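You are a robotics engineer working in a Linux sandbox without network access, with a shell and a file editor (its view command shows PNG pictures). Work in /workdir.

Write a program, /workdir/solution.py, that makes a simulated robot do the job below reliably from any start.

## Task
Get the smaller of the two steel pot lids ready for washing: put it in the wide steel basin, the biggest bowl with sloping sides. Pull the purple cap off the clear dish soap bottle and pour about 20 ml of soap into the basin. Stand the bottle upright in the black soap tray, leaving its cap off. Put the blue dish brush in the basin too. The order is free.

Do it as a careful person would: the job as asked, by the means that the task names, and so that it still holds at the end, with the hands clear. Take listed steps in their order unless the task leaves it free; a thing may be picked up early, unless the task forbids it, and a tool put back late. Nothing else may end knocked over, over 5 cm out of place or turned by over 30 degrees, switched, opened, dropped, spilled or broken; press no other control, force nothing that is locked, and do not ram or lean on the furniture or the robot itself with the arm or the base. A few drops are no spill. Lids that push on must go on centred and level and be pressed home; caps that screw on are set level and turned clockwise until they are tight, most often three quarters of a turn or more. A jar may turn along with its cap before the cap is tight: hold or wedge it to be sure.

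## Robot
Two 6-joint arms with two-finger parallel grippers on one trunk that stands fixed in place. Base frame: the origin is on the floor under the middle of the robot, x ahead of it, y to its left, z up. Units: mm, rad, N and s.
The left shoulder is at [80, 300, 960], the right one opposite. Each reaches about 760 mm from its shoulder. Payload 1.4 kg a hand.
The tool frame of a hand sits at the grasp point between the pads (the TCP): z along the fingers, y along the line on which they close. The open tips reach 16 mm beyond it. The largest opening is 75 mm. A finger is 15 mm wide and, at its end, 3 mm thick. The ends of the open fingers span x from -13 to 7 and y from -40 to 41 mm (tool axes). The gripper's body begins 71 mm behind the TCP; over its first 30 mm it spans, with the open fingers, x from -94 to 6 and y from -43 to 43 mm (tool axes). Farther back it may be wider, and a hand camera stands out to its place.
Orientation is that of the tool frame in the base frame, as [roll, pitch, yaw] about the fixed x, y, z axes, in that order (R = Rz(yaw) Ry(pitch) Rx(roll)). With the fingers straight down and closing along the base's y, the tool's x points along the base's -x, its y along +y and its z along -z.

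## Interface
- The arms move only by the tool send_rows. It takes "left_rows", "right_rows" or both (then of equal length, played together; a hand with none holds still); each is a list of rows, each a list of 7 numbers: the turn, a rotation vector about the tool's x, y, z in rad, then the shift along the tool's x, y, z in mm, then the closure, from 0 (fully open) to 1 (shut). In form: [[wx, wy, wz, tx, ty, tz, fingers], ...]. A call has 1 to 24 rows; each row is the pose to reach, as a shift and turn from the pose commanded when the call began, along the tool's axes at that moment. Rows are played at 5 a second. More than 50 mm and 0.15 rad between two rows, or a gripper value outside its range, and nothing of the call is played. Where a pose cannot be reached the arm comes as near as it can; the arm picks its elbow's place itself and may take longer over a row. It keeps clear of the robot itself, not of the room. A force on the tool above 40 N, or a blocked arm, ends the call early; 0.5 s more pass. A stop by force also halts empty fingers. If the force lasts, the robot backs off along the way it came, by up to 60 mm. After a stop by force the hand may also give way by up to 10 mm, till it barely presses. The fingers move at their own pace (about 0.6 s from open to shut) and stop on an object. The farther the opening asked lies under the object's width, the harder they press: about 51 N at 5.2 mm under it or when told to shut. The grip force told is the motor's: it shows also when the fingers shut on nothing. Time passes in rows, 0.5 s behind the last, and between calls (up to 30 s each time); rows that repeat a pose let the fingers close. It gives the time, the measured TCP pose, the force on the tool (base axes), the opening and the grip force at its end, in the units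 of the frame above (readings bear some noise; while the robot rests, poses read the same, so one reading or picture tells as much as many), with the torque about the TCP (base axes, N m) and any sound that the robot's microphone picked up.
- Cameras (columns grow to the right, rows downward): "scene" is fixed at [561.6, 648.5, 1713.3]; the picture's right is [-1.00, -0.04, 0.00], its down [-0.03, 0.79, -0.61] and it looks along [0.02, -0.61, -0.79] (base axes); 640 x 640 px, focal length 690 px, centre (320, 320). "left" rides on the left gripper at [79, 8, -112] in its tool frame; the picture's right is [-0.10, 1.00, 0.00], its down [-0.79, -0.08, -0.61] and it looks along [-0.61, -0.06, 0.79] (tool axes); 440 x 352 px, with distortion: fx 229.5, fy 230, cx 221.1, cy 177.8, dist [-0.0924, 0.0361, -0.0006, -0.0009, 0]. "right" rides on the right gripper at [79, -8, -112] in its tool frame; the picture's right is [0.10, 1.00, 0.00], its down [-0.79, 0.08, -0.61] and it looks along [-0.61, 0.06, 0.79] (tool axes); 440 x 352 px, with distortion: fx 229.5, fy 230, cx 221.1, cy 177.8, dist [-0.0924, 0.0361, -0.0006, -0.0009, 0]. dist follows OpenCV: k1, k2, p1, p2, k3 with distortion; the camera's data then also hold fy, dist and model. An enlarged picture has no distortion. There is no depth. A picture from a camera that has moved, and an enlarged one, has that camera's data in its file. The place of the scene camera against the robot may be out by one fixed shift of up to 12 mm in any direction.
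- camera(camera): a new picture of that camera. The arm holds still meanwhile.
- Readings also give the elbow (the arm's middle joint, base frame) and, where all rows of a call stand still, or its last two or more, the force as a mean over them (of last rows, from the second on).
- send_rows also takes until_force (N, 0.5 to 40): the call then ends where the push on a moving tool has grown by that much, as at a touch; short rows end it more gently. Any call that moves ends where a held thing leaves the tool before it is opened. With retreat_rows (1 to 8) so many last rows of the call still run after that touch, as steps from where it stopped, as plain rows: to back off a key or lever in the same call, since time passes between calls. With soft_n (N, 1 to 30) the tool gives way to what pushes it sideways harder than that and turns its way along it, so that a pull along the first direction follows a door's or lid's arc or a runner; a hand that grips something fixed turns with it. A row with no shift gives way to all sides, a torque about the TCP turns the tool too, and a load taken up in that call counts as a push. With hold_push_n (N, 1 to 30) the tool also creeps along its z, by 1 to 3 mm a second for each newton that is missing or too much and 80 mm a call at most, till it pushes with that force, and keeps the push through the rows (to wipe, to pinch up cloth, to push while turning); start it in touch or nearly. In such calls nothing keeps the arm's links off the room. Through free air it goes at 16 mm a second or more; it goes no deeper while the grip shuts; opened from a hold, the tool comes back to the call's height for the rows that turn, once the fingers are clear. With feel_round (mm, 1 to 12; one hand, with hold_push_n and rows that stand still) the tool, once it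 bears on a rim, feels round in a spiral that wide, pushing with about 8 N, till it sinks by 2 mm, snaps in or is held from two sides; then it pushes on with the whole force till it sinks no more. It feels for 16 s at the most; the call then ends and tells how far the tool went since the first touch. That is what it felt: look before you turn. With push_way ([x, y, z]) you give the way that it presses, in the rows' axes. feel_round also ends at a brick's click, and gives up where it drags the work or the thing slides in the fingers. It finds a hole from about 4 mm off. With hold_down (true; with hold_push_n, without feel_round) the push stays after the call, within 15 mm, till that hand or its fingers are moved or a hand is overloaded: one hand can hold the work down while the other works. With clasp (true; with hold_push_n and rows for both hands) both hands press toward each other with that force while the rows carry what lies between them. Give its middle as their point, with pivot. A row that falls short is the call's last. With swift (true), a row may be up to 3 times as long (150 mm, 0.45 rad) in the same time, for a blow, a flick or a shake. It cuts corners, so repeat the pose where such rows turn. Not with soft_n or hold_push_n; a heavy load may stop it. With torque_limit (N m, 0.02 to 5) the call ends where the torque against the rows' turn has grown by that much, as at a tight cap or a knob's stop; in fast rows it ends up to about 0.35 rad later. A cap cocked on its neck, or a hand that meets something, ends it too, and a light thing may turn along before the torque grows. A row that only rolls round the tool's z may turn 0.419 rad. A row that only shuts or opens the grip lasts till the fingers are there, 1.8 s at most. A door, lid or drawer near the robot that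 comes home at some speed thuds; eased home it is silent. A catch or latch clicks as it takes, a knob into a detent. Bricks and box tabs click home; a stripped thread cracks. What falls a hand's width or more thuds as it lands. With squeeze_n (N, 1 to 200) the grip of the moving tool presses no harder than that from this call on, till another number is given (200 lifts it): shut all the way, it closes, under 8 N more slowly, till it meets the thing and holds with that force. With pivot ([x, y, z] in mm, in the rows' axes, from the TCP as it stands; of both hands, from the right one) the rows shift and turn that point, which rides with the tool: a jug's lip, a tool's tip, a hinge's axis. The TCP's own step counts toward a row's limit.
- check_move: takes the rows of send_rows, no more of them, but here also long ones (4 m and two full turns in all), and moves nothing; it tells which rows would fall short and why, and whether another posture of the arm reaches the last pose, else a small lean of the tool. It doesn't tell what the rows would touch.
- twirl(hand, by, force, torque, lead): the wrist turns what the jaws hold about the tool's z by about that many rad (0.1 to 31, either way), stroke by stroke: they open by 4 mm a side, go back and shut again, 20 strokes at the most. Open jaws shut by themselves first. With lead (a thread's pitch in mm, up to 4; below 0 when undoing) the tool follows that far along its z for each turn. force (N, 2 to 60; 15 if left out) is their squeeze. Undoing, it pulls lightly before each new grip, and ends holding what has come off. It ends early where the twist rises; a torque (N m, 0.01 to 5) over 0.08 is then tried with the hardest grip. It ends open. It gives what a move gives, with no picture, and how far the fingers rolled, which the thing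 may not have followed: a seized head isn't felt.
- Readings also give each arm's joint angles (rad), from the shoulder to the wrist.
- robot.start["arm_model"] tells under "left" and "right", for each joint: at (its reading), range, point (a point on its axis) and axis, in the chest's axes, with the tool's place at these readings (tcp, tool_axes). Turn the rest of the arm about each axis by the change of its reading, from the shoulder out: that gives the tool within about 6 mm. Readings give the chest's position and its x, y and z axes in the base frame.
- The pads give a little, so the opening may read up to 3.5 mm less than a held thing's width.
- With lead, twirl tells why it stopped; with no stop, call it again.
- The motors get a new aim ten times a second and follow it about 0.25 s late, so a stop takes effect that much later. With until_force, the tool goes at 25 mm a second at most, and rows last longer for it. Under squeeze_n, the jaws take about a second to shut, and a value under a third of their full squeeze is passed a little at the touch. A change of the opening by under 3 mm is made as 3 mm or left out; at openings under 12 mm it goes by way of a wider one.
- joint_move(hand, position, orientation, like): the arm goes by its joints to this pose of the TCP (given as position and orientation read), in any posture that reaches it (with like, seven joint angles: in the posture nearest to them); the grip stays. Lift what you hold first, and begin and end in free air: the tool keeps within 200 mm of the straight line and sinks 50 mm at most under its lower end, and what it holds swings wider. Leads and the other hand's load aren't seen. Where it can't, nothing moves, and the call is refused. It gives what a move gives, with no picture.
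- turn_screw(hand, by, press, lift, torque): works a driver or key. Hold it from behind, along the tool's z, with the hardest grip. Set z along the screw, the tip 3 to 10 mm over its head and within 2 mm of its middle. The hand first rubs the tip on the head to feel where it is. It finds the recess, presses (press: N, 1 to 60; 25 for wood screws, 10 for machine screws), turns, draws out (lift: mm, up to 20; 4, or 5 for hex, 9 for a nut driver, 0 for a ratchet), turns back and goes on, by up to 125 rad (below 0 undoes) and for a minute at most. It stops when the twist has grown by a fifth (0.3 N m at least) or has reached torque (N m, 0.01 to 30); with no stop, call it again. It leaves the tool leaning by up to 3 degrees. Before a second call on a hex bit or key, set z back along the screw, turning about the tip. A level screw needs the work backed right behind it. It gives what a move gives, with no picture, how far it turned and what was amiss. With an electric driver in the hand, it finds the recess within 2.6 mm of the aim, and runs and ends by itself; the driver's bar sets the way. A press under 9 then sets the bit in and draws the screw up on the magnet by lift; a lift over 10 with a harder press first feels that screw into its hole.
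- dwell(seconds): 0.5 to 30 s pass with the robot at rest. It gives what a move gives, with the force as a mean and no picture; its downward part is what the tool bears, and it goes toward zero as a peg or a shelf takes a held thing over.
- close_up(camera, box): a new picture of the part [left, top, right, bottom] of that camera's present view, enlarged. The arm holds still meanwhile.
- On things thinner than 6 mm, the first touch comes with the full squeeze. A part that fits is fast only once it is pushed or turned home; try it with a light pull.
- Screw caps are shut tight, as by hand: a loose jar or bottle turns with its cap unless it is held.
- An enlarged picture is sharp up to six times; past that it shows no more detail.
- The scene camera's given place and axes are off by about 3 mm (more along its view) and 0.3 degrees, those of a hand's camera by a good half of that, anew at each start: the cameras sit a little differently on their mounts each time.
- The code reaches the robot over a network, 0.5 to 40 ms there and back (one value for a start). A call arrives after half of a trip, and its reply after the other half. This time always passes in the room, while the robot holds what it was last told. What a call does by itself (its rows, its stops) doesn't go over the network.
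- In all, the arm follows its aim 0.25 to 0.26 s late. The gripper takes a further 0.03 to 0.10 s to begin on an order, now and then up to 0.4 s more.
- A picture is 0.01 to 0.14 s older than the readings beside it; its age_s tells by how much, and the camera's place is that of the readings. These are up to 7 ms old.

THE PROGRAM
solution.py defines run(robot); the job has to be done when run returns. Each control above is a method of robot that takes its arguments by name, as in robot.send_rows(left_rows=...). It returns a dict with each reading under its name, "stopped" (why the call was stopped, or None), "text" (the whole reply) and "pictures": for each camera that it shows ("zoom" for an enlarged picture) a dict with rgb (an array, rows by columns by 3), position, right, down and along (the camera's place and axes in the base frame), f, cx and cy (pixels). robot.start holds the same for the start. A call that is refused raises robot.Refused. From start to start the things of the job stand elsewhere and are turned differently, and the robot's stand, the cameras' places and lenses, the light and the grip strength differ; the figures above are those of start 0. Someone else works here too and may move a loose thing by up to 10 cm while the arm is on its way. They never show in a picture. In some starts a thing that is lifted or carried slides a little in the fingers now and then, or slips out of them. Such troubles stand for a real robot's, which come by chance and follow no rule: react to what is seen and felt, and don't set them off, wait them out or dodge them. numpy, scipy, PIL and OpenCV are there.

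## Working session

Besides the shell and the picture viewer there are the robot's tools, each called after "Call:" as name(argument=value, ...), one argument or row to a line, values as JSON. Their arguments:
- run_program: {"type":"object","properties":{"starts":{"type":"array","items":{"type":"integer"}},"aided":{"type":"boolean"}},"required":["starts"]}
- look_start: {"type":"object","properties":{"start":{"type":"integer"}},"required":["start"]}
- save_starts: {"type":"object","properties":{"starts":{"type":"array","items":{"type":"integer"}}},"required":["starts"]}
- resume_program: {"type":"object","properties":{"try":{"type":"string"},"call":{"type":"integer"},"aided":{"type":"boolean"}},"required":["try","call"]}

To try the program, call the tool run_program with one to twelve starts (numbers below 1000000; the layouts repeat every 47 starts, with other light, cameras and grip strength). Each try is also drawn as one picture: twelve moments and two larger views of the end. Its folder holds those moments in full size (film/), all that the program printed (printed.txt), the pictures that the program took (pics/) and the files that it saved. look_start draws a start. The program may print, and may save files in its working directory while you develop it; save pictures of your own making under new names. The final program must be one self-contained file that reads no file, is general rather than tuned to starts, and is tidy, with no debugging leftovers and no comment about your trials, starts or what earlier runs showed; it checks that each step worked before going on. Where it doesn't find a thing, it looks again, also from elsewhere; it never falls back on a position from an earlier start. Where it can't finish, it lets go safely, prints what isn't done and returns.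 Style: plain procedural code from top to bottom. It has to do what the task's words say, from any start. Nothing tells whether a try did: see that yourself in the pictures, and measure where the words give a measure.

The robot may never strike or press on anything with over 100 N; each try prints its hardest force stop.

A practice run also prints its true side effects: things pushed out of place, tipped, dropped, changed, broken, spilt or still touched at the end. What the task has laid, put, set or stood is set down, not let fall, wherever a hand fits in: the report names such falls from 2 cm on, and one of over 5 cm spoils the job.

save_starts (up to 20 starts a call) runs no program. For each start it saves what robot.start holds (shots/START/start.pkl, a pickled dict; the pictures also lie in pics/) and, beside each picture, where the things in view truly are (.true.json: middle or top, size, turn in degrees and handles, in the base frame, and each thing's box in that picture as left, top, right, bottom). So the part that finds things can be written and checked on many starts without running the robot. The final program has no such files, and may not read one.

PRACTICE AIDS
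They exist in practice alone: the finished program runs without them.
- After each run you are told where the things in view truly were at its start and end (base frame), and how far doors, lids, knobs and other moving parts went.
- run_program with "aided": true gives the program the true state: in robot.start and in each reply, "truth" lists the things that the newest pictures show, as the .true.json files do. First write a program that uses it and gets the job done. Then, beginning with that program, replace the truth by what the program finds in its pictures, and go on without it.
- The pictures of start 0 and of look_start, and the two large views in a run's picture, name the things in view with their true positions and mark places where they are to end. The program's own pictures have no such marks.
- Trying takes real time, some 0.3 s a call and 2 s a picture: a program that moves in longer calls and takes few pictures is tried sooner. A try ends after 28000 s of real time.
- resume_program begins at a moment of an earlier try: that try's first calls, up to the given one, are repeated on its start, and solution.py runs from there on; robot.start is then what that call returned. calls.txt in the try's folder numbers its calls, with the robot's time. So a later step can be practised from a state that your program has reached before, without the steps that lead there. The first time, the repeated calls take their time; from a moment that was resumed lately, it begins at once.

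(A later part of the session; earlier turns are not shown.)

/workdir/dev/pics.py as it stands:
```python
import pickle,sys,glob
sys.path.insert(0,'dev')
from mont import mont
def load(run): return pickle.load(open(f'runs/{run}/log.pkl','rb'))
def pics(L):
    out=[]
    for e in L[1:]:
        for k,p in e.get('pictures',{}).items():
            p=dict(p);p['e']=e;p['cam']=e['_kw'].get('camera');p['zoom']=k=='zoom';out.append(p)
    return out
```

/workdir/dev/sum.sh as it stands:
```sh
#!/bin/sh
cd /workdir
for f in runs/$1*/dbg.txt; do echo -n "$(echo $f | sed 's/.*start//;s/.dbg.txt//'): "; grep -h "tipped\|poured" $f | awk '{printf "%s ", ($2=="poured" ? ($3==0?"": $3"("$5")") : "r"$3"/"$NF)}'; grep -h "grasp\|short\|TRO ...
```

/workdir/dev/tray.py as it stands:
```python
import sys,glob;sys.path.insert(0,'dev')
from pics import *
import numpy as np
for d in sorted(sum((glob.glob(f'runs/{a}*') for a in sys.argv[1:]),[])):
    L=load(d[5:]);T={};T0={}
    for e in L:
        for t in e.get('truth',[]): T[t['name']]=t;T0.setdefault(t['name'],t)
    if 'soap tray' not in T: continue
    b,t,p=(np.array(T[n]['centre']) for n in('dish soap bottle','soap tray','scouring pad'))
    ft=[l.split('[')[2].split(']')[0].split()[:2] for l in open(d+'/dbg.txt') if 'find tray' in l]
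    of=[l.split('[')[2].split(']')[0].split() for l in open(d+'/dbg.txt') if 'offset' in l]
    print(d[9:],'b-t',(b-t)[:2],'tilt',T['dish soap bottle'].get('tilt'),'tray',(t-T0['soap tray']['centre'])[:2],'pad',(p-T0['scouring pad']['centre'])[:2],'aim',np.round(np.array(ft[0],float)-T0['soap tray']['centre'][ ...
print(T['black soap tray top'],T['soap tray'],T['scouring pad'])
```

```bash
cd /workdir && cat src/c_motion.py src/d_find.py src/f_lid.py
```

```text
# ---------------------------------------------------------------- the arms

EASE = 11  # raising the command by this much takes the push off a soft arm that has come to rest, and lifts nothing


def tool(bot, hand):
    return pose(bot.now[hand + "_position"], Rotation.from_euler("xyz", bot.now[hand + "_orientation"]).as_matrix())


def opening(bot, hand):
    return bot.now[hand + "_gripper_width"]


def elbow(bot, hand):
    return bot.now[hand + "_joint angles"][3]


def slipping(bot):
    """The hands whose opening has changed by more than their load allows."""
    return [hand for hand, load in bot.loads.items() if abs(opening(bot, hand) - load.width) > load.allowed]


def play(bot, steps, **options):
    """Plays, for each hand named, turns and shifts given in the tool's axes."""
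    rows = {hand + "_rows": [[*map(float, step), bot.closure[hand]] for step in steps[hand]] for hand in steps}
    bot.now = bot.robot.send_rows(**rows, **options)
    if bot.now["stopped"]:
        raise Trouble(bot.now["stopped"])
    if slipping(bot):
        raise Trouble(f"the {bot.loads[slipping(bot)[0]].name} has slipped")


def move(bot, hand, goal, pace=35):
    """Goes to a pose along a straight line, by at most pace mm a row."""
    for _ in range(6):
        way = np.linalg.inv(tool(bot, hand)) @ goal
        whole = np.r_[turn_vector(way[:3, :3]), way[:3, 3]]
        count = int(max(np.linalg.norm(whole[:3]) * 300, np.linalg.norm(whole[3:])) / pace) + 1
        play(bot, {hand: [whole * k / count for k in range(1, min(count, 24) + 1)]})
        dbg("OUT OF REACH", hand, goal[:3, 3], slack(hand, goal), miss(bot, hand, goal)) if "out of reach" in bot.now["text"] else 0
        if count <= 24:
            return


def miss(bot, hand, goal):
    """How far the tool is from a pose, in mm; a degree counts as 2 mm."""
    way = np.linalg.inv(tool(bot, hand)) @ goal
    return max(np.linalg.norm(way[:3, 3]), 2 * np.degrees(np.linalg.norm(turn_vector(way[:3, :3]))))


def reach(bot, hand, goal, within=4, pace=35):
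    """Goes to a pose and makes up for what the soft joints fall short."""
    for _ in range(4):
        move(bot, hand, goal, pace)
        if miss(bot, hand, goal) < within:
            return
    dbg("short", hand, miss(bot, hand, goal))
    if miss(bot, hand, goal) > within + 15:
        raise Trouble(f"the {hand} hand does not get to its place")


def shift(bot, hand, by, pace=35):
    move(bot, hand, pose(tool(bot, hand)[:3, 3] + by, tool(bot, hand)[:3, :3]), pace)


def lower(bot, hand, lowest):
    """Lets a hand down step by step until it comes to rest; the tool is to be above the height lowest by then.

    Returns by how much the hand has stayed behind its command.
    """
    sunk = [0]
    while sum(sunk[-2:]) > 3.5 or (max(sunk) < 4 and len(sunk) < 6):
        before = tool(bot, hand)[2, 3]
        if before < lowest:
            raise Trouble(f"there is nothing under the {hand} hand")
        shift(bot, hand, -7 * UP, 3)
        sunk.append(before - tool(bot, hand)[2, 3])
    dbg("lower", tool(bot, hand)[2, 3] - lowest, np.array(sunk))
    return sum(7 - step for step in sunk[1:])


def park(bot, hand):
    """Lifts a hand above all that stands on the counter, and draws it back to where it hides nothing."""
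    here = tool(bot, hand)
    if here[0, 3] > 375 and here[2, 3] < CLEAR_HEIGHT + 20:
        reach(bot, hand, reachable(hand, raised(backed(here, 25), max(CLEAR_HEIGHT - here[2, 3], 70))), 18, 18)
    move(bot, hand, pose([345, 320 * SIDE[hand], CLEAR_HEIGHT], aim(0, 40)))


# ---------------------------------------------------------------- holding things

def open_to(bot, hand, width):
    bot.loads.pop(hand, None)
    bot.closure[hand] = float(1 - width / 75)
    play(bot, {hand: np.zeros((4, 6))}, squeeze_n=200)


def grasp(bot, hand, name, thing, least, most):
    """Shuts a hand on a thing of this pose and width, first gently, then fully, and notes how it holds it."""
    bot.closure[hand] = 1.0
    play(bot, {hand: np.zeros((7, 6))}, squeeze_n=30)
    play(bot, {hand: np.zeros((4, 6))}, squeeze_n=200)
    dbg("grasp", name, opening(bot, hand))
    if not least < opening(bot, hand) < most:
        raise Trouble(f"the {name} is not between the fingers")
    here = tool(bot, hand)
    load = SimpleNamespace(name=name, width=opening(bot, hand), allowed=6, home=here, grip=np.linalg.inv(thing) @ here)
    bot.loads[hand] = bot.taken[hand, name] = load
    return load


def holds(bot, hand, name):
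    return hand in bot.loads and bot.loads[hand].name == name


def held(bot, hand):
    """The pose of what a hand holds."""
    return tool(bot, hand) @ np.linalg.inv(bot.loads[hand].grip)


def bringing(bot, hand, point, axes):
    """The tool pose that brings what a hand holds to this place and turn."""
    return reachable(hand, pose(point, axes) @ bot.loads[hand].grip)


def lift(bot, hand, away, height):
    """Lifts what a hand has gripped, and carries it a way across."""
    home = bot.loads[hand].home
    move(bot, hand, reachable(hand, pose(home[:3, 3] + 0.2 * away + 60 * UP, home[:3, :3]), 3), 12)
    move(bot, hand, reachable(hand, pose(home[:3, 3] + away + height * UP, home[:3, :3]), 3), 20)


def set_down(bot, hand, goal, above):
    """Lets what a hand holds down from so far above a tool pose until it is borne, and lets go."""
    reach(bot, hand, reachable(hand, raised(goal, above)), 5, 12)
    lower(bot, hand, goal[2, 3] - 40)
    shift(bot, hand, EASE * UP)
    dbg("down", bot.loads[hand].name, truth(bot.loads[hand].name, bot))
    open_to(bot, hand, min(opening(bot, hand) + 26, 75))
    park(bot, hand)


def put_back(bot, hand):
    """Sets what a hand holds down at its home, however low it may hang in the fingers."""
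    home = bot.loads[hand].home
    if gap(tool(bot, hand)[:3, 3], home[:3, 3]) > 40:
        move(bot, hand, reachable(hand, raised(home, 140)), 20)
    set_down(bot, hand, home, min(75, max(tool(bot, hand)[2, 3] - home[2, 3], 10)))


def recover(bot):
    """After a mishap: puts back what has slid in the fingers, and takes empty hands out of the way."""
    slid = slipping(bot)
    for hand in slid:
        bot.loads[hand].width, bot.loads[hand].allowed = opening(bot, hand), 6
        if opening(bot, hand) < 4:
            del bot.loads[hand]
    if "left" in bot.loads and holds(bot, "right", bot.loads["left"].name):
        del bot.loads["left"]
    for hand in SIDE:
        if hand not in bot.loads and tool(bot, hand)[0, 3] > 375:
            open_to(bot, hand, min(opening(bot, hand) + 30, 75))
            park(bot, hand)
    for hand in set(slid) & set(bot.loads):
        put_back(bot, hand)


# ---------------------------------------------------------------- looking for things

# For each thing: how it is found from afar, the least fit that counts, and the hand that may go and look for it.
SPOTTERS = {"basin": (spot_basin, 0.42, "left"), "cap": (spot_cap, 0.55, "right"), "lid": (spot_lid, 0.4, "left"),
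            "brush": (spot_brush, 0.6, "right"), "tray": (spot_tray, 0.48, "left")}
# For each thing seen from close by: its shape, tint and size, the turns about its own axes to try, and the distances.
NEAR_AND_FAR = np.linspace(-1, 1, 9)
LOOKS = {"cap": (CAP + COLLAR, purple, 20, [(roll, 0, 0) for roll in range(-24, 25, 4)], NEAR_AND_FAR),
         "neck": (COLLAR_FRONT, inky, 20, [(roll, 0, 0) for roll in range(-16, 17, 4)], NEAR_AND_FAR),
         "lid": (KNOB, dark, 25, [(roll, 0, 0) for roll in range(-9, 10, 3)], NEAR_AND_FAR),
         "brush": (BRUSH, bluish, 35, [(0, pitch, yaw) for pitch in range(-4, 9, 4) for yaw in range(-12, 13, 3)],
                   NEAR_AND_FAR),
         "handle": ([part - GRIP_ON_HANDLE for part in BRUSH], bluish, 45,
                    [(0, pitch, yaw) for pitch in range(-8, 9, 4) for yaw in range(-9, 10, 3)],
                    np.array([-0.12, 0, 0.12]))}


def picture(bot, camera):
    pic = bot.robot.camera(camera=camera)["pictures"][camera]
    return balanced(pic) if camera == "scene" else pic


def close_up(bot, camera, point, radius):
    """An enlarged picture of what lies within radius of a point."""
    pic = dict(bot.robot.start["pictures"][camera])
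    if camera != "scene":
        moved = tool(bot, camera) @ np.linalg.inv(bot.first[camera])
        pic.update({way: moved[:3, :3] @ pic[way] for way in ("right", "down", "along")})
        pic["position"] = to_base(moved, pic["position"])
    size, depth = np.array(pic["rgb"].shape[1::-1]), max((point - pic["position"]) @ pic["along"], 1)
    half = size / 2 * np.clip(2 * radius * pic["f"] / depth / size.min(), 1 / 6, 1)
    middle = np.clip(project(pic, point), half, size - half)
    box = [round(edge) for edge in (*(middle - half), *(middle + half))]
    return bot.robot.close_up(camera=camera, box=box)["pictures"]["zoom"]


def find(bot, name):
    """Finds a thing with the scene camera, else from above with a hand's camera, whose pitch is known only roughly."""
    spot, least, hand = SPOTTERS[name]
    found = spot(picture(bot, "scene"))
    dbg("find", name, found.at, found.yaw, found.fit)
    in_scene = found.fit >= least
    if not in_scene:
        for side, yaw in ((330, 0), (200, -35)):
            move(bot, hand, reachable(hand, pose([400, side * SIDE[hand], 1090], aim(yaw * SIDE[hand], 20))))
            pic = picture(bot, hand)
            for other in (spot(pitched(pic, error)) for error in (-4, 0, 4)):
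                if other.fit > found.fit and np.all((WORK_AREA[0] < other.at[:2]) & (other.at[:2] < WORK_AREA[1])):
                    found = other
            dbg("survey", name, found.at, found.yaw, found.fit)
        park(bot, hand)
    if found.fit < least:
        raise Trouble(f"the {name} is not to be seen")
    found.in_scene = in_scene
    return found


def sight(bot, hand, name, guess, span):
    """The pose of a thing as a hand's camera sees it, within span of a guess; its size tells how far it is."""
    shape, tint, size, angles, farther = LOOKS[name]
    place, turns = guess[:3, 3], guess[:3, :3] @ turn(np.radians(angles))
    pic = close_up(bot, hand, place, size + span)
    eye, distance = pic["position"], np.linalg.norm(place - pic["position"])
    depth = np.clip(1.2 * span / distance, 0.08, 0.3)

    def best(tries, within, deeper, step, band):
        return max(((*match(pic, turned(shape, axes), tint, place, within, step, 1 + deeper * farther, band), axes)
                    for axes in tries), key=lambda one: one[1])

    place, _, _ = best(turns[::2], span, depth, size / 20, 4)
    aside = eye + distance * unit(place - eye)
    if np.linalg.norm(aside - guess[:3, 3]) > 25:  # a thing that is off to one side shows another outline
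        place, pic = aside, close_up(bot, hand, aside, size + 40)
        place, _, _ = best(turns[::2], 40, depth, size / 20, 4)
    place, _, axes = best(turns, 8, 0.1, size / 25, 4)
    place, fit, _ = best([axes], 5, 0.1, size / 45, 5)
    dbg("sight", name, place, place - guess[:3, 3], np.degrees(turn_vector(guess[:3, :3].T @ axes)), fit)
    if fit > 0.45:
        return pose(place, axes)
    if span > 100:
        raise Trouble(f"the {name} is not where it was")
    return sight(bot, hand, name, guess, max(span + 50, 101))


def home_in(bot, hand, name, thing, grip, backs, anew=False):
    """Comes up to a thing by stages, and looks at each until it keeps its place. grip is the tool's pose in its frame.

    If the thing is moved meanwhile, the hand begins anew. After each mishap it looks from farther off.
    """
    axes = thing[:3, :3]
    for back in backs:
        for _ in range(4):
            vantage = backed(thing @ grip, back)
            vantage[:2, 3] -= bot.mishaps * back / 10 * vantage[:2, 2]
            bent = elbow(bot, hand)
            reach(bot, hand, reachable(hand, vantage, 3), 3 + back / 15, 12 + back / 5)
            if min(bent, elbow(bot, hand)) < 0.8:  # at the end of a nearly straight arm the hand sways for a while
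                bot.now = bot.robot.dwell(seconds=3)
            before, thing = thing, sight(bot, hand, name, pose(thing[:3, 3], axes), 18 + back / 2)
            change = np.linalg.norm((thing - before)[:3, 3])
            if change > 40 and back < backs[0] and not anew:
                return home_in(bot, hand, name, pose(thing[:3, 3], axes), grip, backs, True)
            if change < 5 + back / 6:
                break
    return thing


def check_basin(bot, basin):
    """Makes sure, with a hand over it, that the basin still stands where it was found."""
    grid = level_grid([basin[:2] - 120, basin[:2] + 120], RIM_HEIGHT, 2)
    at, fit = peaks(roundness(picture(bot, "scene"), grid, [RIM_RADIUS - 2, RIM_RADIUS]), grid, 1, 0)[0]
    dbg("check basin", at - basin, fit)
    return at if fit > 0.45 else basin


# ---------------------------------------------------------------- the lid

KNOB_IN_HAND = np.array([-8, 0, -1.5])
FINGERTIP, GROOVE, WRIST = np.array([6, 0, 14.5]), np.array([-70, 0, -38]), np.array([-44, 0, -240])
FLATTEST = 58  # with the fingers any flatter on the knob, the hand's camera would touch the counter


def lid_in_basin(basin):
    """The knob's pose in the basin: a little short of the middle, so that the hand's camera stays outside the rim."""
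    ahead = spin(bearing("left", basin))
    return pose(np.r_[basin[:2], FLOOR_HEIGHT + 62] - ahead @ [10, 0, 0], ahead @ nod(7))


def facing(knob, basin, room=70):
    """The knob's pose, turned to a heading on which the left hand comes to it with so much room beside the basin."""
    passing = heading(knob - basin) - np.degrees(np.arcsin(min((RIM_RADIUS + room) / gap(knob, basin), 1)))
    return pose(knob, spin(min(bearing("left", knob), passing)))


def drag_lid(bot, knob):
    """Draws a far lid nearer by the groove round its dome, with the hand rolled to keep its camera off the counter."""
    tips = holding(GROOVE, aim(0, 45, 52), FINGERTIP)
    open_to(bot, "left", 0)
    knob = home_in(bot, "left", "lid", knob, raised(tips, 30), (50, 15))
    touch = reachable("left", knob @ tips, 4)
    dbg("drag tilt", tilt_of(touch), heading(knob[:3, 0]))
    if tilt_of(touch) > 66:
        raise Trouble("the lid is beyond the left arm's reach")
    reach(bot, "left", reachable("left", raised(touch, 18), 2), 6, 12)
    pressed = lower(bot, "left", touch[2, 3] - 35)
    dbg("touch", tilt_of(tool(bot, "left")), tool(bot, "left")[:3, 3] - touch[:3, 3], truth("lid", bot))
    on_dome = np.clip(tool(bot, "left")[2, 3] - touch[2, 3] - 6, 0, 12)
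    shift(bot, "left", -max(34 - pressed + on_dome / 2, 0) * UP - on_dome * knob[:3, 0], 4)
    dbg("press", tilt_of(tool(bot, "left")), tool(bot, "left")[:3, 3] - touch[:3, 3], truth("lid", bot))
    here = tool(bot, "left")  # bowing the wrist keeps the fingertip down
    move(bot, "left", holding(to_base(here, WRIST), turn(np.radians(8) * knob[:3, 1]) @ here[:3, :3], WRIST), 5)
    shift(bot, "left", (700 - knob[0, 3]) * knob[:3, 0], 5)
    dbg("drag", tilt_of(tool(bot, "left")), tool(bot, "left")[:3, 3] - touch[:3, 3], truth("lid", bot))
    shift(bot, "left", 100 * UP + 20 * knob[:3, 0], 15)
    park(bot, "left")


def knob_shade(bot):
    """How light it is between the left hand's pads, where the knob's dark head should be."""
    knob = held(bot, "left")
    y, z = np.meshgrid(np.arange(-8, 9), np.arange(-4, 1))
    return sample(close_up(bot, "left", knob[:3, 3], 45), to_base(knob, np.dstack([0 * y, y, z])), 1).mean()


def take_lid(bot, basin):
    """Grips the lid by its knob with the left hand, and lifts it."""
    for _ in range(4):
        open_to(bot, "left", 75)
        seen = find(bot, "lid")
        lookout = pose([min(750 - seen.at[0], -35), 0, -25], aim(0, 45))
        knob = home_in(bot, "left", "lid", facing(seen.at, basin), lookout, (160,))
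        knob = facing(knob[:3, 3], basin)
        if slack("left", knob @ holding(np.zeros(3), aim(0, FLATTEST - 4), KNOB_IN_HAND)) > 3:
            break
        drag_lid(bot, facing(knob[:3, 3], basin, 88))
    else:
        raise Trouble("the lid does not come nearer")
    tilt = min(max(tilt_of(reachable("left", knob @ holding(np.zeros(3), aim(0, 45), KNOB_IN_HAND))) + 3,
                   tilt_of(reachable("left", lid_in_basin(basin) @ pose(np.zeros(3), aim(0, 47)))) + 6), FLATTEST)
    grip = holding(np.zeros(3), aim(0, tilt), KNOB_IN_HAND)
    before, knob = knob, home_in(bot, "left", "lid", knob, grip, (110, 70))
    if gap(knob[:3, 3], before[:3, 3]) > 35:
        raise Trouble("the lid has been moved")
    knob = home_in(bot, "left", "lid", knob, grip, (30, 0))
    reach(bot, "left", reachable("left", knob @ grip, 3), 2.5, 12)
    load = grasp(bot, "left", "lid", knob, 33, 43)
    bot.offset["left"] = np.clip(knob[:3, 3] - seen.at, -12, 12) * (seen.in_scene and gap(knob[:3, 3], seen.at) < 30)
    load.home[:3, 3] += from_under_rim(basin, knob[:3, 3], LID_RADIUS)
    shade = knob_shade(bot)
    lift(bot, "left", -30 * knob[:3, 0], 125)
    if knob_shade(bot) > shade + 0.7:
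        put_back(bot, "left")
        raise Trouble("the lid has slid down to the fingertips")


def lay_in_basin(bot, basin, laid, above):
    """Sets down what the left hand holds at the pose that laid gives for the basin's place."""
    load = bot.loads["left"]
    for _ in range(3):
        thing = laid(basin)
        level = spin(heading(thing[:3, 0]))
        reach(bot, "left", bringing(bot, "left", thing[:3, 3] + bot.offset["left"] + [-10, 0, 110], level), 7, 25)
        before, basin = basin, check_basin(bot, basin)
        if gap(before, basin) < 8:
            break
    load.home = pose(thing[:3, 3] + bot.offset["left"], thing[:3, :3]) @ load.grip
    set_down(bot, "left", load.home, above)


def lid_is_in(bot, basin):
    """Whether the scene camera shows the lid's knob in the middle of the basin."""
    knob = np.r_[basin[:2], FLOOR_HEIGHT + 52]
    fit = match(close_up(bot, "scene", knob, 150), KNOB, dark, knob, 30, 1.2, band=4)[1]
    dbg("lid in", fit, truth("lid"))
    return fit > 0.45


def lid_to_basin(bot):
    basin = find(bot, "basin").at
    if not holds(bot, "left", "lid"):
        if ("left", "lid") in bot.taken and lid_is_in(bot, basin):
            return
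        take_lid(bot, basin)
    lay_in_basin(bot, basin, lid_in_basin, 18)
    if not lid_is_in(bot, find(bot, "basin").at):
        raise Trouble("the lid is not to be seen in the basin")
```

```bash
cd /workdir && grep -n -i -E "brush|TROUBLE" runs/072_start173/dbg.txt | cut -c1-220 | tail -50; ls runs/072_start173 runs/072_start173/film; ls runs/072_start173/pics | tail -30; cat dev/x4.py
```

```text
55:[154] find brush [576.5 -80.9 885. ] 2.0 0.93
56:[157] sight brush [566.6 -76.6 895.4] [-9.8  4.2 10.4] [-0.  4. -3.] 0.86
57:[159] sight brush [576.7 -80.2 888.5] [10.  -3.6 -6.9] [ 0.  0. -3.] 0.85
58:[162] sight brush [570.4 -80.4 893.2] [-6.3 -0.2  4.7] [-0.  4. -3.] 0.88
59:[166] grasp brush 16.3
60:[168] TROUBLE brush_to_basin stopped in row 5 (right hand): the held thing left the tool; the commanded pose is now the measured one
62:[173] find brush [554.  -13.9 885. ] -22.0 0.77
63:[177] sight brush [ 642.  -128.   901.6] [  88.  -114.1   16.6] [ 0.  8. -3.] 0.4
64:[178] sight brush [630.7 -65.1 834.1] [ 76.6 -51.2 -50.9] [-0. -4.  3.] 0.53
65:[180] sight brush [ 752.7 -110.1  819.6] [122.  -45.  -14.5] [ 0.  8. 12.] 0.37
66:[181] sight brush [ 752.4 -111.8  819.7] [121.7 -46.7 -14.4] [ 0.  8. 12.] 0.38
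67:[181] TROUBLE brush_to_basin the brush is not where it was
69:[186] find brush [554.  -13.9 885. ] -22.0 0.77
70:[190] sight brush [ 637.7 -130.   900.6] [  83.7 -116.1   15.6] [  0.   8. -12.] 0.39
71:[191] sight brush [626.9 -62.9 836.2] [ 72.9 -49.  -48.8] [-0. -4.  3.] 0.52
72:[194] sight brush [ 685.6 -109.   844.3] [ 58.7 -46.2   8.1] [ 0.  4. -9.] 0.5
73:[198] sight brush [706.3 -90.1 862.4] [20.7 18.9 18.1] [ 0. -4.  9.] 0.4
74:[200] sight brush [704.9 -89.7 862.4] [19.3 19.3 18.1] [ 0. -4.  9.] 0.4
75:[200] TROUBLE brush_to_basin the brush is not where it was
77:[205] find brush [554.  -13.9 885. ] -22.0 0.77
78:[208] sight brush [644.  -70.4 829.1] [ 90.  -56.5 -55.9] [-0. -4.  3.] 0.54
79:[210] sight brush [ 777.6 -119.1  813.7] [133.6 -48.7 -15.4] [0. 8. 9.] 0.47
80:[214] sight brush [ 878.2 -207.1  766.3] [100.6 -88.  -47.4] [-0. -4.  3.] 0.22
81:[216] sight brush [ 878.6 -207.   765.7] [101.  -87.9 -48.1] [-0. -4.  3.] 0.23
82:[216] TROUBLE brush_to_basin the brush is not where it was
84:[222] find brush [514.5 -34.4 885. ] -22.0 0.92
85:[226] sight brush [497.8 -59.5 856.3] [-16.7 -25.1 -28.7] [ 0. -4.  6.] 0.81
86:[228] sight brush [494.6 -60.7 857.3] [-3.1 -1.2  1.1] [ 0. -4.  6.] 0.77
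87:[230] sight brush [500.4 -64.3 855.8] [ 5.7 -3.7 -1.6] [ 0. -4.  6.] 0.77
88:[232] sight brush [506.2 -68.1 853. ] [ 5.8 -3.8 -2.7] [ 0. -4.  9.] 0.71
89:[237] TROUBLE brush_to_basin stopped in row 2 (right hand): the force on the tool passed its limit at 41 N (the readings are from after the stop); the commanded pose is now the measured one
91:[242] find brush [505.5 -49.2 885. ] -10.0 0.92
92:[246] sight brush [488.5 -78.3 854.9] [-17.  -29.1 -30.1] [ 0. -4.  6.] 0.83
93:[248] sight brush [482.7 -82.8 857.9] [-5.9 -4.5  3. ] [ 0. -4.  6.] 0.72
94:[250] sight brush [488.5 -85.6 856.4] [ 5.8 -2.8 -1.5] [ 0. -4.  9.] 0.75
95:[252] sight brush [495.9 -85.9 853.7] [ 7.4 -0.2 -2.6] [ 0. -4.  9.] 0.79
97:[259] grasp brush 18.5
98:[259] TROUBLE brush_to_basin the brush is not between the fingers
runs/072_start173:
calls.txt
dbg.txt
film
film.png
log.pkl
pics
printed.txt
solution.py

runs/072_start173/film:
00_0s.png
01_27s.png
02_62s.png
03_103s.png
04_146s.png
05_194s.png
06_242s.png
07_293s.png
08_347s.png
09_387s.png
10_409s.png
11_469s.png
245_zoom.json
245_zoom.png
251_scene.json
251_scene.png
252_scene.json
252_scene.png
255_zoom.json
255_zoom.png
256_zoom.json
256_zoom.png
258_zoom.json
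258_zoom.png
260_zoom.json
260_zoom.png
263_zoom.json
263_zoom.png
272_scene.json
272_scene.png
273_scene.json
273_scene.png
276_zoom.json
276_zoom.png
277_zoom.json
277_zoom.png
279_zoom.json
279_zoom.png
281_zoom.json
281_zoom.png
283_zoom.json
283_zoom.png


def run(robot):
    bot = SimpleNamespace(robot=robot, now=robot.start, closure={hand: 0.0 for hand in SIDE}, loads={}, taken={},
                          offset={hand: np.zeros(3) for hand in SIDE}, mishaps=0)
    bot.first = {hand: tool(bot, hand) for hand in SIDE}
    attempt(bot, let_go)
    print(attempt(bot, brush_to_basin))
    attempt(bot, let_go)
    picture(bot, "scene")
```

```bash
cd /workdir && cat src/e_bottle.py; sh dev/sum.sh 072 2>&1 | cut -c1-200 | tail -40; python3 dev/tray.py 072 | tail -14
```

```text
# ---------------------------------------------------------------- the bottle

# The bottle's frame lies in the middle of its cap, with z up and x away from the hand that holds it.
HAND_ON_BOTTLE = pose([-12, 0, -60], aim(0, 72))
HAND_ON_CAP = holding(np.zeros(3), aim(0, 48), np.array([2, 0, 4]))
MOUTH, BOTTLE_BASE = 9 * UP, COUNTER - CAP_HEIGHT
DOSE, ML_PER_MM, ML_PER_DEGREE = 20, 2.1, 3.2


def soap_shape(fill):
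    return loft([ring(29, 19, 0, 2.7), ring(31.5, 21, 3, 2.7), ring(31.5, 21, fill, 2.7)])


def bottle_turn(bot, cap):
    """The heading of the bottle's long side, from the outline of the soap in it."""
    foot = cap + BOTTLE_BASE * UP
    pic = close_up(bot, "right", foot + 20 * UP, 60)

    def fit(yaw, fill):
        soap = turned(soap_shape(fill), spin(yaw))
        return match(pic, soap, purple, foot, 25, 1, (0.94, 0.98, 1.02, 1.06), band=4)[1], yaw, fill

    _, yaw, fill = max(fit(yaw, fill) for yaw in range(-90, 90, 15) for fill in (14, 21, 30, 42))
    best = max(fit(yaw + more, fill * factor) for more in (-8, -4, 0, 4, 8) for factor in (0.85, 1, 1.15))
    dbg("turn", best, truth("bottle"))
    return best[1]


def grip_bottle(bot, look, bottle):
    """Grips the bottle under its shoulder with the right hand, homing in on its cap or its neck."""
    bottle = home_in(bot, "right", look, bottle, HAND_ON_BOTTLE, (85, 40))
    reach(bot, "right", reachable("right", bottle @ HAND_ON_BOTTLE, 3), 3, 12)
    return grasp(bot, "right", "bottle", bottle, 37, 66)


def lift_bottle(bot, basin):
    lift(bot, "right", 20 * unit((held(bot, "right")[:3, 3] - basin) * [1, 1, 0]) + [-50, 0, 0], 125)


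def stand_up(bot, bottle):
    """Takes a leaning bottle by its cap and stands it on its foot."""
    grip = pose([-4, 0, 0], aim(0, 72))
    bottle = home_in(bot, "right", "cap", pose(bottle[:3, 3], spin(5)), grip, (85, 40))
    reach(bot, "right", reachable("right", bottle @ grip, 3), 3, 12)
    load = grasp(bot, "right", "bottle", bottle, 21, 30)
    foot = to_base(bottle, BOTTLE_BASE * UP)
    load.home = pose([*(1.3 * foot - 0.3 * bottle[:3, 3])[:2], bottle[2, 3] + 4], spin(5)) @ grip
    set_down(bot, "right", load.home, 25)


def take_capped_bottle(bot):
    """Takes the bottle by two opposite faces, and notes how the hand's view of it differs from the scene camera's."""
    basin, bottle = find(bot, "basin").at, pose(find(bot, "cap").at, spin(5))
    open_to(bot, "right", 75)
    bottle = home_in(bot, "right", "cap", bottle, pose([-79, 0, -56], aim(0, 45)), (100,))
    if bottle[2, 2] < np.cos(np.radians(14)):
        stand_up(bot, bottle)
        raise Trouble("the bottle was leaning")
    yaw = wrap(bottle_turn(bot, bottle[:3, 3]) - 10, 90) + 10
    load = grip_bottle(bot, "cap", pose(bottle[:3, 3], spin(np.clip(yaw, -22, 40))))
    load.allowed = 2  # if the bottle slid any lower, these fingers would bar the way to the cap
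    cap = held(bot, "right")[:3, 3]
    seen = best_match(picture(bot, "scene"), CAP + COLLAR, purple, [np.r_[cap[:2], CAP_HEIGHT]], [0], 30, 1.2)
    bot.offset["right"] = (cap - seen.at) * (seen.fit > 0.5)
    dbg("offset", bot.offset["right"], seen.fit)
    lift_bottle(bot, basin)


def keep_open_bottle(bot):
    """Takes the open bottle up again if it has been set down or has slid out of the fingers."""
    if not holds(bot, "right", "bottle"):
        basin, last = find(bot, "basin").at, bot.taken["right", "bottle"]
        bot.soap.marks = np.full(2, np.nan)
        open_to(bot, "right", 75)
        grip_bottle(bot, "neck", last.home @ np.linalg.inv(last.grip))
        lift_bottle(bot, basin)


def bottle_view(bot, bottle, depth, top, bottom, half_width):
    """The right hand's view of a bottle, laid onto an upright plane through it: heights and log colours."""
    y, z = np.meshgrid(np.arange(-half_width, half_width, 0.5), np.arange(top, bottom, -0.25))
    points = to_base(bottle, np.dstack([np.full(y.shape, depth), y, z]))
    return z[:, 0], sample(close_up(bot, "right", points.mean((0, 1)), 40), points, 0.25)


def flattest(strength, width):
    """The row of an image with the strongest level run of this many columns, and how strong that is."""
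    runs = np.median(np.lib.stride_tricks.sliding_window_view(np.nan_to_num(strength), width, axis=1), -1).max(1)
    return runs.argmax(), runs.max()


def collar_height(bot, bottle):
    """Where the dark collar of the bottle's neck is seen in the bottle's frame; NaN if it is not."""
    z, colour = bottle_view(bot, bottle, -13, 0, -36, 16)
    shade = cv2.blur(colour.mean(-1), (1, 4))
    row, strength = flattest(np.minimum(shade[:-24], shade[24:]) - shade[12:-12], 24)
    dbg("collar", z[row + 12], strength)
    return z[row + 12] if strength > 0.5 else np.nan


def cap_place(bot):
    """A pose for the cap near the counter's edge, where the left hand's way is clear of the basin and the lid."""
    basin, lid = find(bot, "basin").at, find(bot, "lid").at

    def room(at):
        across = spin(bearing("left", at))[:, 1]
        return min(abs((lid - at) @ across) - LID_RADIUS, abs((basin - at) @ across) - RIM_RADIUS - 20, 40)

    spot = max((np.array([basin[0] - 70, basin[1] + aside, COUNTER + 12]) for aside in range(150, 450, 10)), key=room)
    return pose(spot, spin(bearing("left", spot)))


def hands_apart(bot):
    return tool(bot, "left")[2, 3] - tool(bot, "right")[2, 3]


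def pull_cap(bot):
    """The left hand pulls the cap off the bottle, which the right hand holds in front of the trunk."""
    place = cap_place(bot)
    if not holds(bot, "right", "bottle"):
        take_capped_bottle(bot)
        move(bot, "right", bringing(bot, "right", [445, -55, 1130], spin(45)))
    reach(bot, "right", bringing(bot, "right", [441, -13, 1048], spin(80)), 6)
    open_to(bot, "left", 44)
    cap = home_in(bot, "left", "cap", pose(held(bot, "right")[:3, 3], spin(-80)), HAND_ON_CAP, (100, 40))
    reach(bot, "left", cap @ HAND_ON_CAP, 2.5, 12)
    load = grasp(bot, "left", "bottle", cap, 22, 30)
    together = hands_apart(bot)
    for _ in range(6):
        play(bot, {hand: [np.r_[0, 0, 0, SIDE[hand] * by * UP @ tool(bot, hand)[:3, :3]] for by in (5, 10, 15)]
                   for hand in SIDE})
        dbg("pull", hands_apart(bot) - together, opening(bot, "left"), opening(bot, "right"))
        if hands_apart(bot) > together + 45:
            break
    else:
        raise Trouble("the cap does not come off")
    load.name, load.home = "cap", reachable("left", place @ load.grip)
    bot.loads["right"].allowed = 6


def put_cap_down(bot):
    if "left" not in bot.loads:
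        print("The cap has fallen from the hand.")
        return
    if tool(bot, "left")[1, 3] < 100:
        move(bot, "left", backed(tool(bot, "left"), 60))
        park(bot, "left")
    move(bot, "left", raised(backed(bot.loads["left"].home, 100), 80))
    set_down(bot, "left", bot.loads["left"].home, 35)


def soap_marks(bot):
    """The heights of the collar and of the soap's level in the upright bottle's frame; NaN for what is not seen."""
    bottle, broadside = held(bot, "right"), bot.loads["right"].width > 52
    collar = collar_height(bot, bottle)
    z, colour = bottle_view(bot, bottle, 20 if broadside else 30, -122, -165, 26)
    tint = cv2.blur(magenta(colour), (1, 4))
    highest = np.fmin(-130, bot.soap.marks[1] + 4)  # under the label's edge, and no higher than the level was before
    row, strength = flattest((tint[8:] - tint[:-8]) * (z[4:-4, None] < highest), 36)
    dbg("level", z[row + 4], strength)
    return np.array([collar, z[row + 4] if 0.08 < strength < 0.4 else np.nan])  # a stronger edge is print on the label


def pouring(bot, basin, roll, shifted):
    """The right hand's pose, level and rolled, with the bottle's mouth over the basin and shifted from there."""
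    yaw = bearing("right", basin) - 12
    in_tool = to_frame(bot.loads["right"].grip, MOUTH)
    for short in range(0, 100, 3):
        mouth = basin + bot.offset["right"] * [1, 1, 0] + spin(yaw) @ [0, -25, 75] - spin(yaw + 12) @ [short, 0, 0]
        if slack("right", holding(mouth, aim(yaw, 90, -105), in_tool)) > 8:
            return holding(mouth + spin(yaw) @ shifted, aim(yaw, 90, -roll), in_tool)
    raise Trouble("the basin is beyond the right arm's reach")


def hold_upright(bot, basin):
    """Holds the bottle upright, high beside the basin."""
    yaw = bearing("right", basin) - 12
    place = pouring(bot, basin, 90, [-100, -10, 125])[:3, 3]
    reach(bot, "right", bringing(bot, "right", place, spin(yaw)), 4, 25)


def tip_bottle(bot, basin, more):
    """Holds the bottle tipped over the basin a while, by more degrees than before. Returns the basin's place."""
    soap = bot.soap
    for _ in range(3):
        move(bot, "right", pouring(bot, basin, 60, [-25, -15, 60]), 25)
        reach(bot, "right", pouring(bot, basin, 78, [0, 0, 22]), 5, 15)
        before, basin = basin, check_basin(bot, basin)
        if gap(before, basin) < 12:
            break
    soap.roll += more
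    soap.expected = max(min(soap.gave / 2 + ML_PER_DEGREE * more, 2 * (soap.roll - 96.5)), 0)
    rolls = [[0, 0, -np.radians(soap.roll - 78) * min(k / 5, 1), 0, 0, 0] for k in range(1, 9)]
    play(bot, {"right": rolls}, pivot=[-44, 0, 0])  # about the wrist's own axis, so that the other joints rest
    bot.now = bot.robot.dwell(seconds=6)
    dbg("tipped", soap.roll, float(np.degrees(np.arccos(held(bot, "right")[2, 2]))), truth("bottle", bot))
    move(bot, "right", pouring(bot, basin, 60, [-25, -15, 60]))
    return basin


def pour(bot):
    """Tips the bottle again and again, until the level in it has fallen by the dose.

    The thick soap runs slowly: a tip gives about half of what the last one gave, and some more for each added degree.
    That sets the next tilt, and stands in for the measure where the level is hidden.
    """
    keep_open_bottle(bot)
    basin, soap = find(bot, "basin").at, bot.soap
    move(bot, "right", raised(tool(bot, "right"), max(1085 - tool(bot, "right")[2, 3], 0)))
    while True:
        hold_upright(bot, basin)
        bot.now = bot.robot.dwell(seconds=12)
        marks = soap_marks(bot)
        slid, fallen = soap.marks - marks
        gave = ML_PER_MM * (fallen - np.fmax(slid, 0))
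        soap.gave = soap.expected if np.isnan(gave) else max(gave, 0)
        soap.poured += soap.gave
        dbg("poured", soap.poured, "gave", gave, "expected", soap.expected)
        soap.marks, soap.expected = marks, 0
        if soap.poured > DOSE - 3.25:
            return
        if soap.roll > 112:
            raise Trouble(f"only {soap.poured:.0f} ml of soap come out")
        basin = tip_bottle(bot, basin, np.clip((DOSE - soap.poured - soap.gave / 2) / ML_PER_DEGREE, -3, 5.5))


def stand_bottle(bot):
    """Stands the bottle on the tray's bare floor, beside the pad."""
    keep_open_bottle(bot)
    move(bot, "right", bringing(bot, "right", [370, -150, 1120], spin(20)))
    tray = find(bot, "tray")
    for _ in range(3):
        foot = tray.at + bot.offset["right"] - [8, 0, 0]  # it slides ahead a little as it is pressed down
        goal = bringing(bot, "right", foot - BOTTLE_BASE * UP, spin(tray.yaw + 35))
        reach(bot, "right", raised(goal, 90), 8, 25)
        again = spot_tray(picture(bot, "scene"))
        dbg("tray again", again.at - tray.at, again.yaw - tray.yaw, again.fit)
        if again.fit < 0.5 or gap(again.at, tray.at) < 15:
            break
        tray = again
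    bot.loads["right"].home = goal
    reach(bot, "right", raised(goal, 50), 4, 20)
    reach(bot, "right", raised(goal, 22), 4, 12)
    lower(bot, "right", goal[2, 3] - 25)
    shift(bot, "right", EASE * UP)
    bottle = held(bot, "right")
    dbg("down", "bottle", truth("bottle", bot))
    open_to(bot, "right", 75)
    move(bot, "right", backed(tool(bot, "right"), 60), 15)
    if gap(sight(bot, "right", "neck", bottle, 35)[:3, 3], bottle[:3, 3]) > 40:
        raise Trouble("the bottle does not stand in its place")
    park(bot, "right")


def bottle_lean(bot):
    """By how much the scene camera shows the standing bottle's collar off to the side of its foot; 0 if upright."""
    pic, last = picture(bot, "scene"), bot.taken["right", "bottle"]
    bottle = last.home @ np.linalg.inv(last.grip)
    collar = best_match(pic, COLLAR_RING, tinged, [bottle[:3, 3] - bot.offset["right"]], [0], 45, 0.8)
    plumb, yaws = collar.at + BOTTLE_BASE * UP, heading(bottle[:3, 0]) + np.arange(0, 360, 90)

    def foot(span):
        tries = [best_match(pic, soap_shape(12) + label, tinged, [plumb], yaws, span, 1) for label in ([], LABEL_BAND)]
        return max(tries, key=lambda found: found.fit)

    anywhere, under = foot(40), foot(8)
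    dbg("lean", plumb - anywhere.at, collar.fit, anywhere.fit, under.fit, truth("bottle"))
    return (plumb - anywhere.at) * (collar.fit > 0.4 and anywhere.fit > under.fit + 0.18)


def straighten_bottle(bot):
    """A bottle that leans has its foot on the pad or the tray's wall: it is stood anew, toward the side of its lean."""
    if not holds(bot, "right", "bottle"):
        lean = bottle_lean(bot)
        if not lean.any():
            return
        bot.offset["right"] += 0.6 * lean
    stand_bottle(bot)
    raise Trouble("the bottle was leaning")
164:  r95.5/96) 0.53(0.53) r101.0/102) 12.6(12.08) r101.43/102) 17.33(4.73) bo41.0 bo25.4 short:ri5.21 drag:ti45.31 li39.4 br15.3 br21.8 
171:  r95.5/97) 4.73(4.73) r99.54/101) 14.18(9.45) r99.88/101) 19.43(5.25) bo40.9 bo25.5 short:ri10.75 li38.9 TROUBLE:listopped li38.6 br15.5 br22.5 
172:  r95.5/95) 1.05(1.05) r101.0/101) 11.55(10.5) r102.0/101) 20.48(8.93) bo41.1 bo25.2 short:ri6.85 li39.3 TROUBLE:lithe li39.3 br15.3 br21.3 
173:  r95.5/97) 5.25(5.25) r99.29/101) 18.9(13.65) bo41.1 bo25.2 short:le5.19 li39.2 br16.3 TROUBLE:brstopped TROUBLE:brthe TROUBLE:brthe TROUBLE:brthe TROUBLE:brstopped short:ri6.54 br18.5 TROUBLE:br
174:  r95.5/95)  r101.0/100) 8.93(8.93) r103.07/102) 17.33(8.4) bo41.4 bo25.5 li39.5 br16.0 br21.3 
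175:  r95.5/94) 1.05(1.05) r101.0/99) 7.88(6.83) r103.72/102) 19.43(11.55) bo41.0 bo25.2 short:ri7.52 li39.2 br15.8 br23.0 
176:  r95.5/100) 13.12(13.12) r95.6/100) 19.43(6.3) bo41.3 bo25.8 li39.4 short:le5.45 br16.2 br23.2 
177:  r95.5/98) 6.83(6.83) r98.55/101) 17.32(10.5) bo40.9 bo25.4 short:ri7.56 li39.2 br15.7 br21.7 
178:  r95.5/98)  r101.0/102) 13.12(13.12) r101.1/103) 18.9(5.78) bo40.8 bo25.6 short:ri17.95 short:ri15.73 drag:ti45.0 li39.2 br16.4 TROUBLE:brstopped br16.4 br24.0 
179:  r95.5/95)  r101.0/100) 12.6(12.6) r101.34/100) 16.28(3.68) r101.93/100) 22.05(5.78) bo41.4 bo25.5 short:ri4.64 li39.3 br16.1 br23.2 
180:  r95.5/96)  r101.0/101) 12.08(12.08) r101.59/101) 19.43(7.35) bo41.8 TROUBLE:puthe bo41.6 bo25.4 short:ri4.07 li39.5 br16.4 br22.3 
181:  r95.5/93)  r101.0/98) 6.83(6.83) r104.05/101) 15.75(8.93) r103.98/101) 22.57(6.83) bo41.2 bo25.2 li39.8 br16.0 br22.5 
start164 b-t [-59. -30.] tilt 0 tray [ 0. -1.] pad [0. 0.] aim [-72.  -8.] off 23.9 -14.5 0.6
start171 b-t [-72. -17.] tilt 0 tray [ 0. -1.] pad [0. 0.] aim [-63.  -1.] off -2.2 -11.1 11.9
start172 b-t [-69. -15.] tilt 0 tray [0. 0.] pad [0. 0.] aim [-50. -15.] off -8.8 4.9 4.
start173 b-t [-67.  -8.] tilt 0 tray [ -5. -22.] pad [ -5. -34.] aim [-63.  -7.] off -0.3 -3.8 6.2
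start174 b-t [-63. -17.] tilt 0 tray [0. 0.] pad [0. 0.] aim [-67. -25.] off 1.6 6. 16.6
start175 b-t [-68. -11.] tilt 0 tray [0. 0.] pad [0. 0.] aim [-83. -29.] off 18.2 18.5 10.8
start176 b-t [-60. -23.] tilt 0 tray [ 0. -1.] pad [0. 0.] aim [-68. -15.] off 14.8 2. -3.7
start177 b-t [-60. -39.] tilt 0 tray [ 0. -1.] pad [0. 0.] aim [-73.  -2.] off 29. -18.8 -20.1
start178 b-t [-69.  -8.] tilt 0 tray [ 0. -1.] pad [0. 0.] aim [-74. -18.] off -8.7 2.6 28.3
start179 b-t [-71. -11.] tilt 0 tray [0. 0.] pad [0. 0.] aim [-74. -19.] off 7.9 7.8 11.6
start180 b-t [-74.  -5.] tilt 0 tray [0. 0.] pad [0. 0.] aim [-71.  -4.] off -8.8 -6.8 20.1
start181 b-t [-63.  -7.] tilt 0 tray [0. 0.] pad [0. 0.] aim [-66. -18.] off -1.5 3.2 18.7Traceback (most recent call last):
  File "/workdir/dev/tray.py", line 13, in <module>
    print(T['black soap tray top'],T['soap tray'],T['scouring pad'])
          ~^^^^^^^^^^^^^^^^^^^^^^^
KeyError: 'black soap tray top'
```

```bash
cd /workdir && ls runs/072_start173/pics | grep png | tr '\n' ' ' | cut -c1-1500; echo; sed -n 160,185p runs/072_start173/calls.txt | cut -c1-160; cat dev/tr.py; python3 dev/tr.py 072_start173 150 262 right brush | cut -c1-200 | head -60
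```

```text
000_left.png 000_right.png 000_scene.png 007_scene.png 008_scene.png 009_scene.png 010_scene.png 013_zoom.png 014_zoom.png 018_zoom.png 021_zoom.png 026_scene.png 035_zoom.png 037_zoom.png 060_scene.png 065_scene.png 072_zoom.png 073_zoom.png 077_scene.png 081_scene.png 089_zoom.png 090_zoom.png 094_scene.png 098_scene.png 103_zoom.png 104_zoom.png 106_scene.png 108_scene.png 119_scene.png 122_zoom.png 125_scene.png 128_scene.png 130_scene.png 132_zoom.png 133_zoom.png 135_zoom.png 137_zoom.png 139_zoom.png 142_zoom.png 144_zoom.png 152_zoom.png 155_zoom.png 158_scene.png 168_scene.png 172_scene.png 173_zoom.png 176_scene.png 177_scene.png 180_zoom.png 182_zoom.png 186_zoom.png 197_scene.png 198_scene.png 201_zoom.png 202_zoom.png 203_zoom.png 206_zoom.png 207_zoom.png 211_scene.png 212_scene.png 215_zoom.png 216_zoom.png 217_zoom.png 219_zoom.png 220_zoom.png 224_zoom.png 225_zoom.png 226_zoom.png 227_zoom.png 232_scene.png 233_scene.png 236_zoom.png 238_zoom.png 242_zoom.png 243_zoom.png 244_zoom.png 245_zoom.png 251_scene.png 252_scene.png 255_zoom.png 256_zoom.png 258_zoom.png 260_zoom.png 263_zoom.png 272_scene.png 273_scene.png 276_zoom.png 277_zoom.png 279_zoom.png 281_zoom.png 283_zoom.png 

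160 257.0 s send_rows
161 257.7 s send_rows
162 257.7 s close_up
163 264.0 s send_rows
164 265.1 s send_rows
165 267.8 s send_rows
166 269.2 s send_rows
167 270.7 s send_rows
168 272.4 s send_rows
169 273.9 s send_rows
170 275.4 s send_rows
171 278.2 s send_rows
172 278.2 s camera
173 278.3 s camera
174 280.8 s send_rows
175 283.4 s send_rows
176 283.4 s close_up
177 284.1 s close_up
178 287.5 s close_up
179 293.0 s send_rows
180 293.0 s close_up
181 296.9 s close_up
182 302.4 s send_rows
183 304.5 s send_rows
184 307.1 s send_rows
185 307.2 s camera
import sys;sys.path.insert(0,'dev')
from pics import *
import numpy as np
exec(open('src/a_head.py').read())
L=load(sys.argv[1]);h=sys.argv[4];name={"lid": "small steel lid", "bottle": "dish soap bottle", "brush": "dish brush", "cap": "bottle cap", "basin": "steel basin"}[sys.argv[5]]
f=lambda v:' '.join('%.0f'%x for x in v)
for e in L[int(sys.argv[2]):int(sys.argv[3])]:
    if e['_call']!='send_rows' or h+'_rows' not in e['_kw'] and len(sys.argv)<7: continue
    z=Rotation.from_euler('xyz',e[h+'_orientation']).as_matrix()[:,2]
    t=next((t for t in e.get('truth',[]) if t['name']==name),None)
    print(e['_n'],'/'.join(x[:9] for x in e['_from'][-4:-1]),f(e[h+'_position']),'y%.0f t%.0f w%.0f'%(heading(z),np.degrees(np.arccos(-z[2])),e[h+'_gripper_width']),'|',t and f(t['centre'])+' y%.0f t%s'%(t['yaw'],t.get('tilt')),'STOP' if e.get('stopped') else '')
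152 let_go/park/move 344 -320 1031 y-0 t40 w75 | 670 -80 880 y-180 t0 
155 brush_to_/take_brus/open_to 344 -320 1030 y0 t40 w62 | 670 -80 880 y-180 t0 
156 home_in/reach/move 531 -86 976 y2 t45 w62 | 670 -80 880 y-180 t0 
158 home_in/reach/move 562 -72 947 y-1 t41 w62 | 670 -80 880 y-180 t0 
160 home_in/reach/move 597 -78 917 y-1 t45 w62 | 670 -80 880 y-180 t0 
161 home_in/reach/move 597 -83 910 y-2 t45 w62 | 670 -80 880 y-180 t0 
163 brush_to_/take_brus/open_to 598 -84 910 y-1 t45 w36 | 670 -80 880 y-180 t0 
164 take_brus/reach/move 615 -80 888 y-2 t41 w36 | 670 -80 880 y-180 t0 
165 brush_to_/take_brus/grasp 615 -82 886 y-1 t41 w17 | 670 -81 880 y-180 t3 
166 brush_to_/take_brus/grasp 615 -82 886 y-1 t41 w16 | 670 -81 880 y-180 t4 
167 take_brus/lift/move 612 -84 941 y-2 t40 w16 | 667 -82 934 y-180 t3 
168 take_brus/lift/move 619 -84 1019 y-1 t48 w0 | 639 -59 873 y176 t113 STOP
169 attempt/recover/open_to 620 -84 1014 y-1 t47 w30 | 629 -65 872 y176 t82 
170 park/reach/move 603 -84 1097 y-1 t57 w30 | 629 -65 872 y176 t82 
171 recover/park/move 347 -320 1036 y0 t42 w30 | 629 -65 872 y176 t82 
174 brush_to_/take_brus/open_to 347 -321 1036 y0 t42 w62 | 629 -65 872 y176 t82 
175 home_in/reach/move 492 10 967 y-21 t49 w62 | 629 -65 872 y176 t82 
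179 home_in/reach/move 565 -42 911 y-20 t55 w62 | 629 -65 872 y176 t82 
182 attempt/recover/open_to 564 -43 908 y-20 t55 w75 | 629 -65 872 y176 t82 
183 park/reach/move 546 -37 1050 y-19 t55 w75 | 629 -65 872 y176 t82 
184 recover/park/move 347 -317 1030 y-1 t41 w75 | 629 -65 872 y176 t82 
187 brush_to_/take_brus/open_to 347 -317 1030 y-1 t41 w62 | 629 -65 872 y176 t82 
188 home_in/reach/move 482 11 967 y-22 t49 w62 | 629 -65 872 y176 t82 
192 home_in/reach/move 550 -36 908 y-20 t54 w62 | 629 -65 872 y176 t82 
195 home_in/reach/move 629 -71 927 y-31 t57 w62 | 629 -65 872 y176 t82 
201 attempt/recover/open_to 631 -71 937 y-30 t57 w75 | 629 -65 872 y176 t82 
202 park/reach/move 614 -62 1033 y-31 t72 w75 | 629 -65 872 y176 t82 
203 recover/park/move 347 -320 1035 y0 t41 w75 | 629 -65 872 y176 t82 
206 brush_to_/take_brus/open_to 347 -320 1036 y0 t41 w62 | 629 -65 872 y176 t82 
207 home_in/reach/move 471 16 967 y-21 t49 w62 | 629 -65 872 y176 t82 
209 home_in/reach/move 560 -37 914 y-19 t55 w62 | 629 -65 872 y176 t82 
211 home_in/reach/move 716 -102 910 y-11 t59 w62 | 608 -93 863 y167 t13 
217 attempt/recover/open_to 713 -104 903 y-12 t58 w75 | 608 -92 863 y167 t13 
218 park/reach/move 694 -101 1019 y-12 t68 w75 | 608 -92 863 y167 t13 
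219 park/reach/move 692 -101 1043 y-12 t70 w75 | 608 -92 863 y167 t13 
220 recover/park/move 346 -319 1035 y0 t42 w75 | 608 -92 863 y167 t13 
223 brush_to_/take_brus/open_to 346 -319 1034 y0 t41 w62 | 608 -92 863 y167 t13 
224 home_in/reach/move 431 -3 977 y-21 t45 w62 | 608 -92 863 y167 t13 
227 home_in/reach/move 411 -32 940 y-17 t49 w62 | 608 -92 863 y167 t13 
229 home_in/reach/move 462 -52 916 y-16 t50 w62 | 608 -92 863 y167 t13 
231 home_in/reach/move 505 -68 877 y-17 t49 w62 | 608 -92 863 y167 t13 
233 brush_to_/take_brus/open_to 506 -67 877 y-16 t48 w36 | 608 -92 863 y167 t13 
234 take_brus/reach/move 535 -75 862 y-14 t48 w36 | 608 -92 863 y167 t13 
235 take_brus/reach/move 536 -76 862 y-14 t47 w36 | 608 -92 863 y167 t13 
236 take_brus/reach/move 537 -76 861 y-14 t47 w35 | 608 -92 863 y167 t13 
237 take_brus/reach/move 530 -82 860 y-16 t45 w36 | 601 -87 863 y180 t14 STOP
238 attempt/recover/open_to 527 -92 863 y-20 t46 w66 | 601 -87 863 y-180 t14 
239 park/reach/move 517 -87 1036 y-15 t47 w66 | 601 -87 863 y-180 t14 
240 recover/park/move 348 -317 1036 y0 t41 w66 | 601 -87 863 y-180 t14 
243 brush_to_/take_brus/open_to 347 -317 1034 y1 t41 w62 | 601 -87 863 y-180 t14 
244 home_in/reach/move 408 -34 973 y-10 t45 w62 | 601 -87 863 y-180 t14 
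247 home_in/reach/move 389 -68 941 y-5 t49 w62 | 601 -87 863 y-180 t14 
249 home_in/reach/move 439 -84 911 y-5 t49 w62 | 601 -87 863 y-180 t14 
251 home_in/reach/move 495 -84 883 y-1 t49 w62 | 601 -87 863 y-180 t14 
253 brush_to_/take_brus/open_to 496 -83 884 y-1 t50 w36 | 601 -87 863 y-180 t14 
254 take_brus/reach/move 533 -87 857 y-1 t48 w36 | 601 -87 863 y-180 t14 
255 take_brus/reach/move 534 -87 857 y-2 t47 w36 | 601 -87 863 y-180 t14 
256 take_brus/reach/move 534 -87 857 y-2 t47 w36 | 601 -87 863 y-180 t14 
257 take_brus/reach/move 535 -87 856 y-2 t47 w36 | 601 -87 863 y-180 t14 
258 brush_to_/take_brus/grasp 535 -82 856 y-0 t48 w19 | 600 -82 863 y-179 t14 
```

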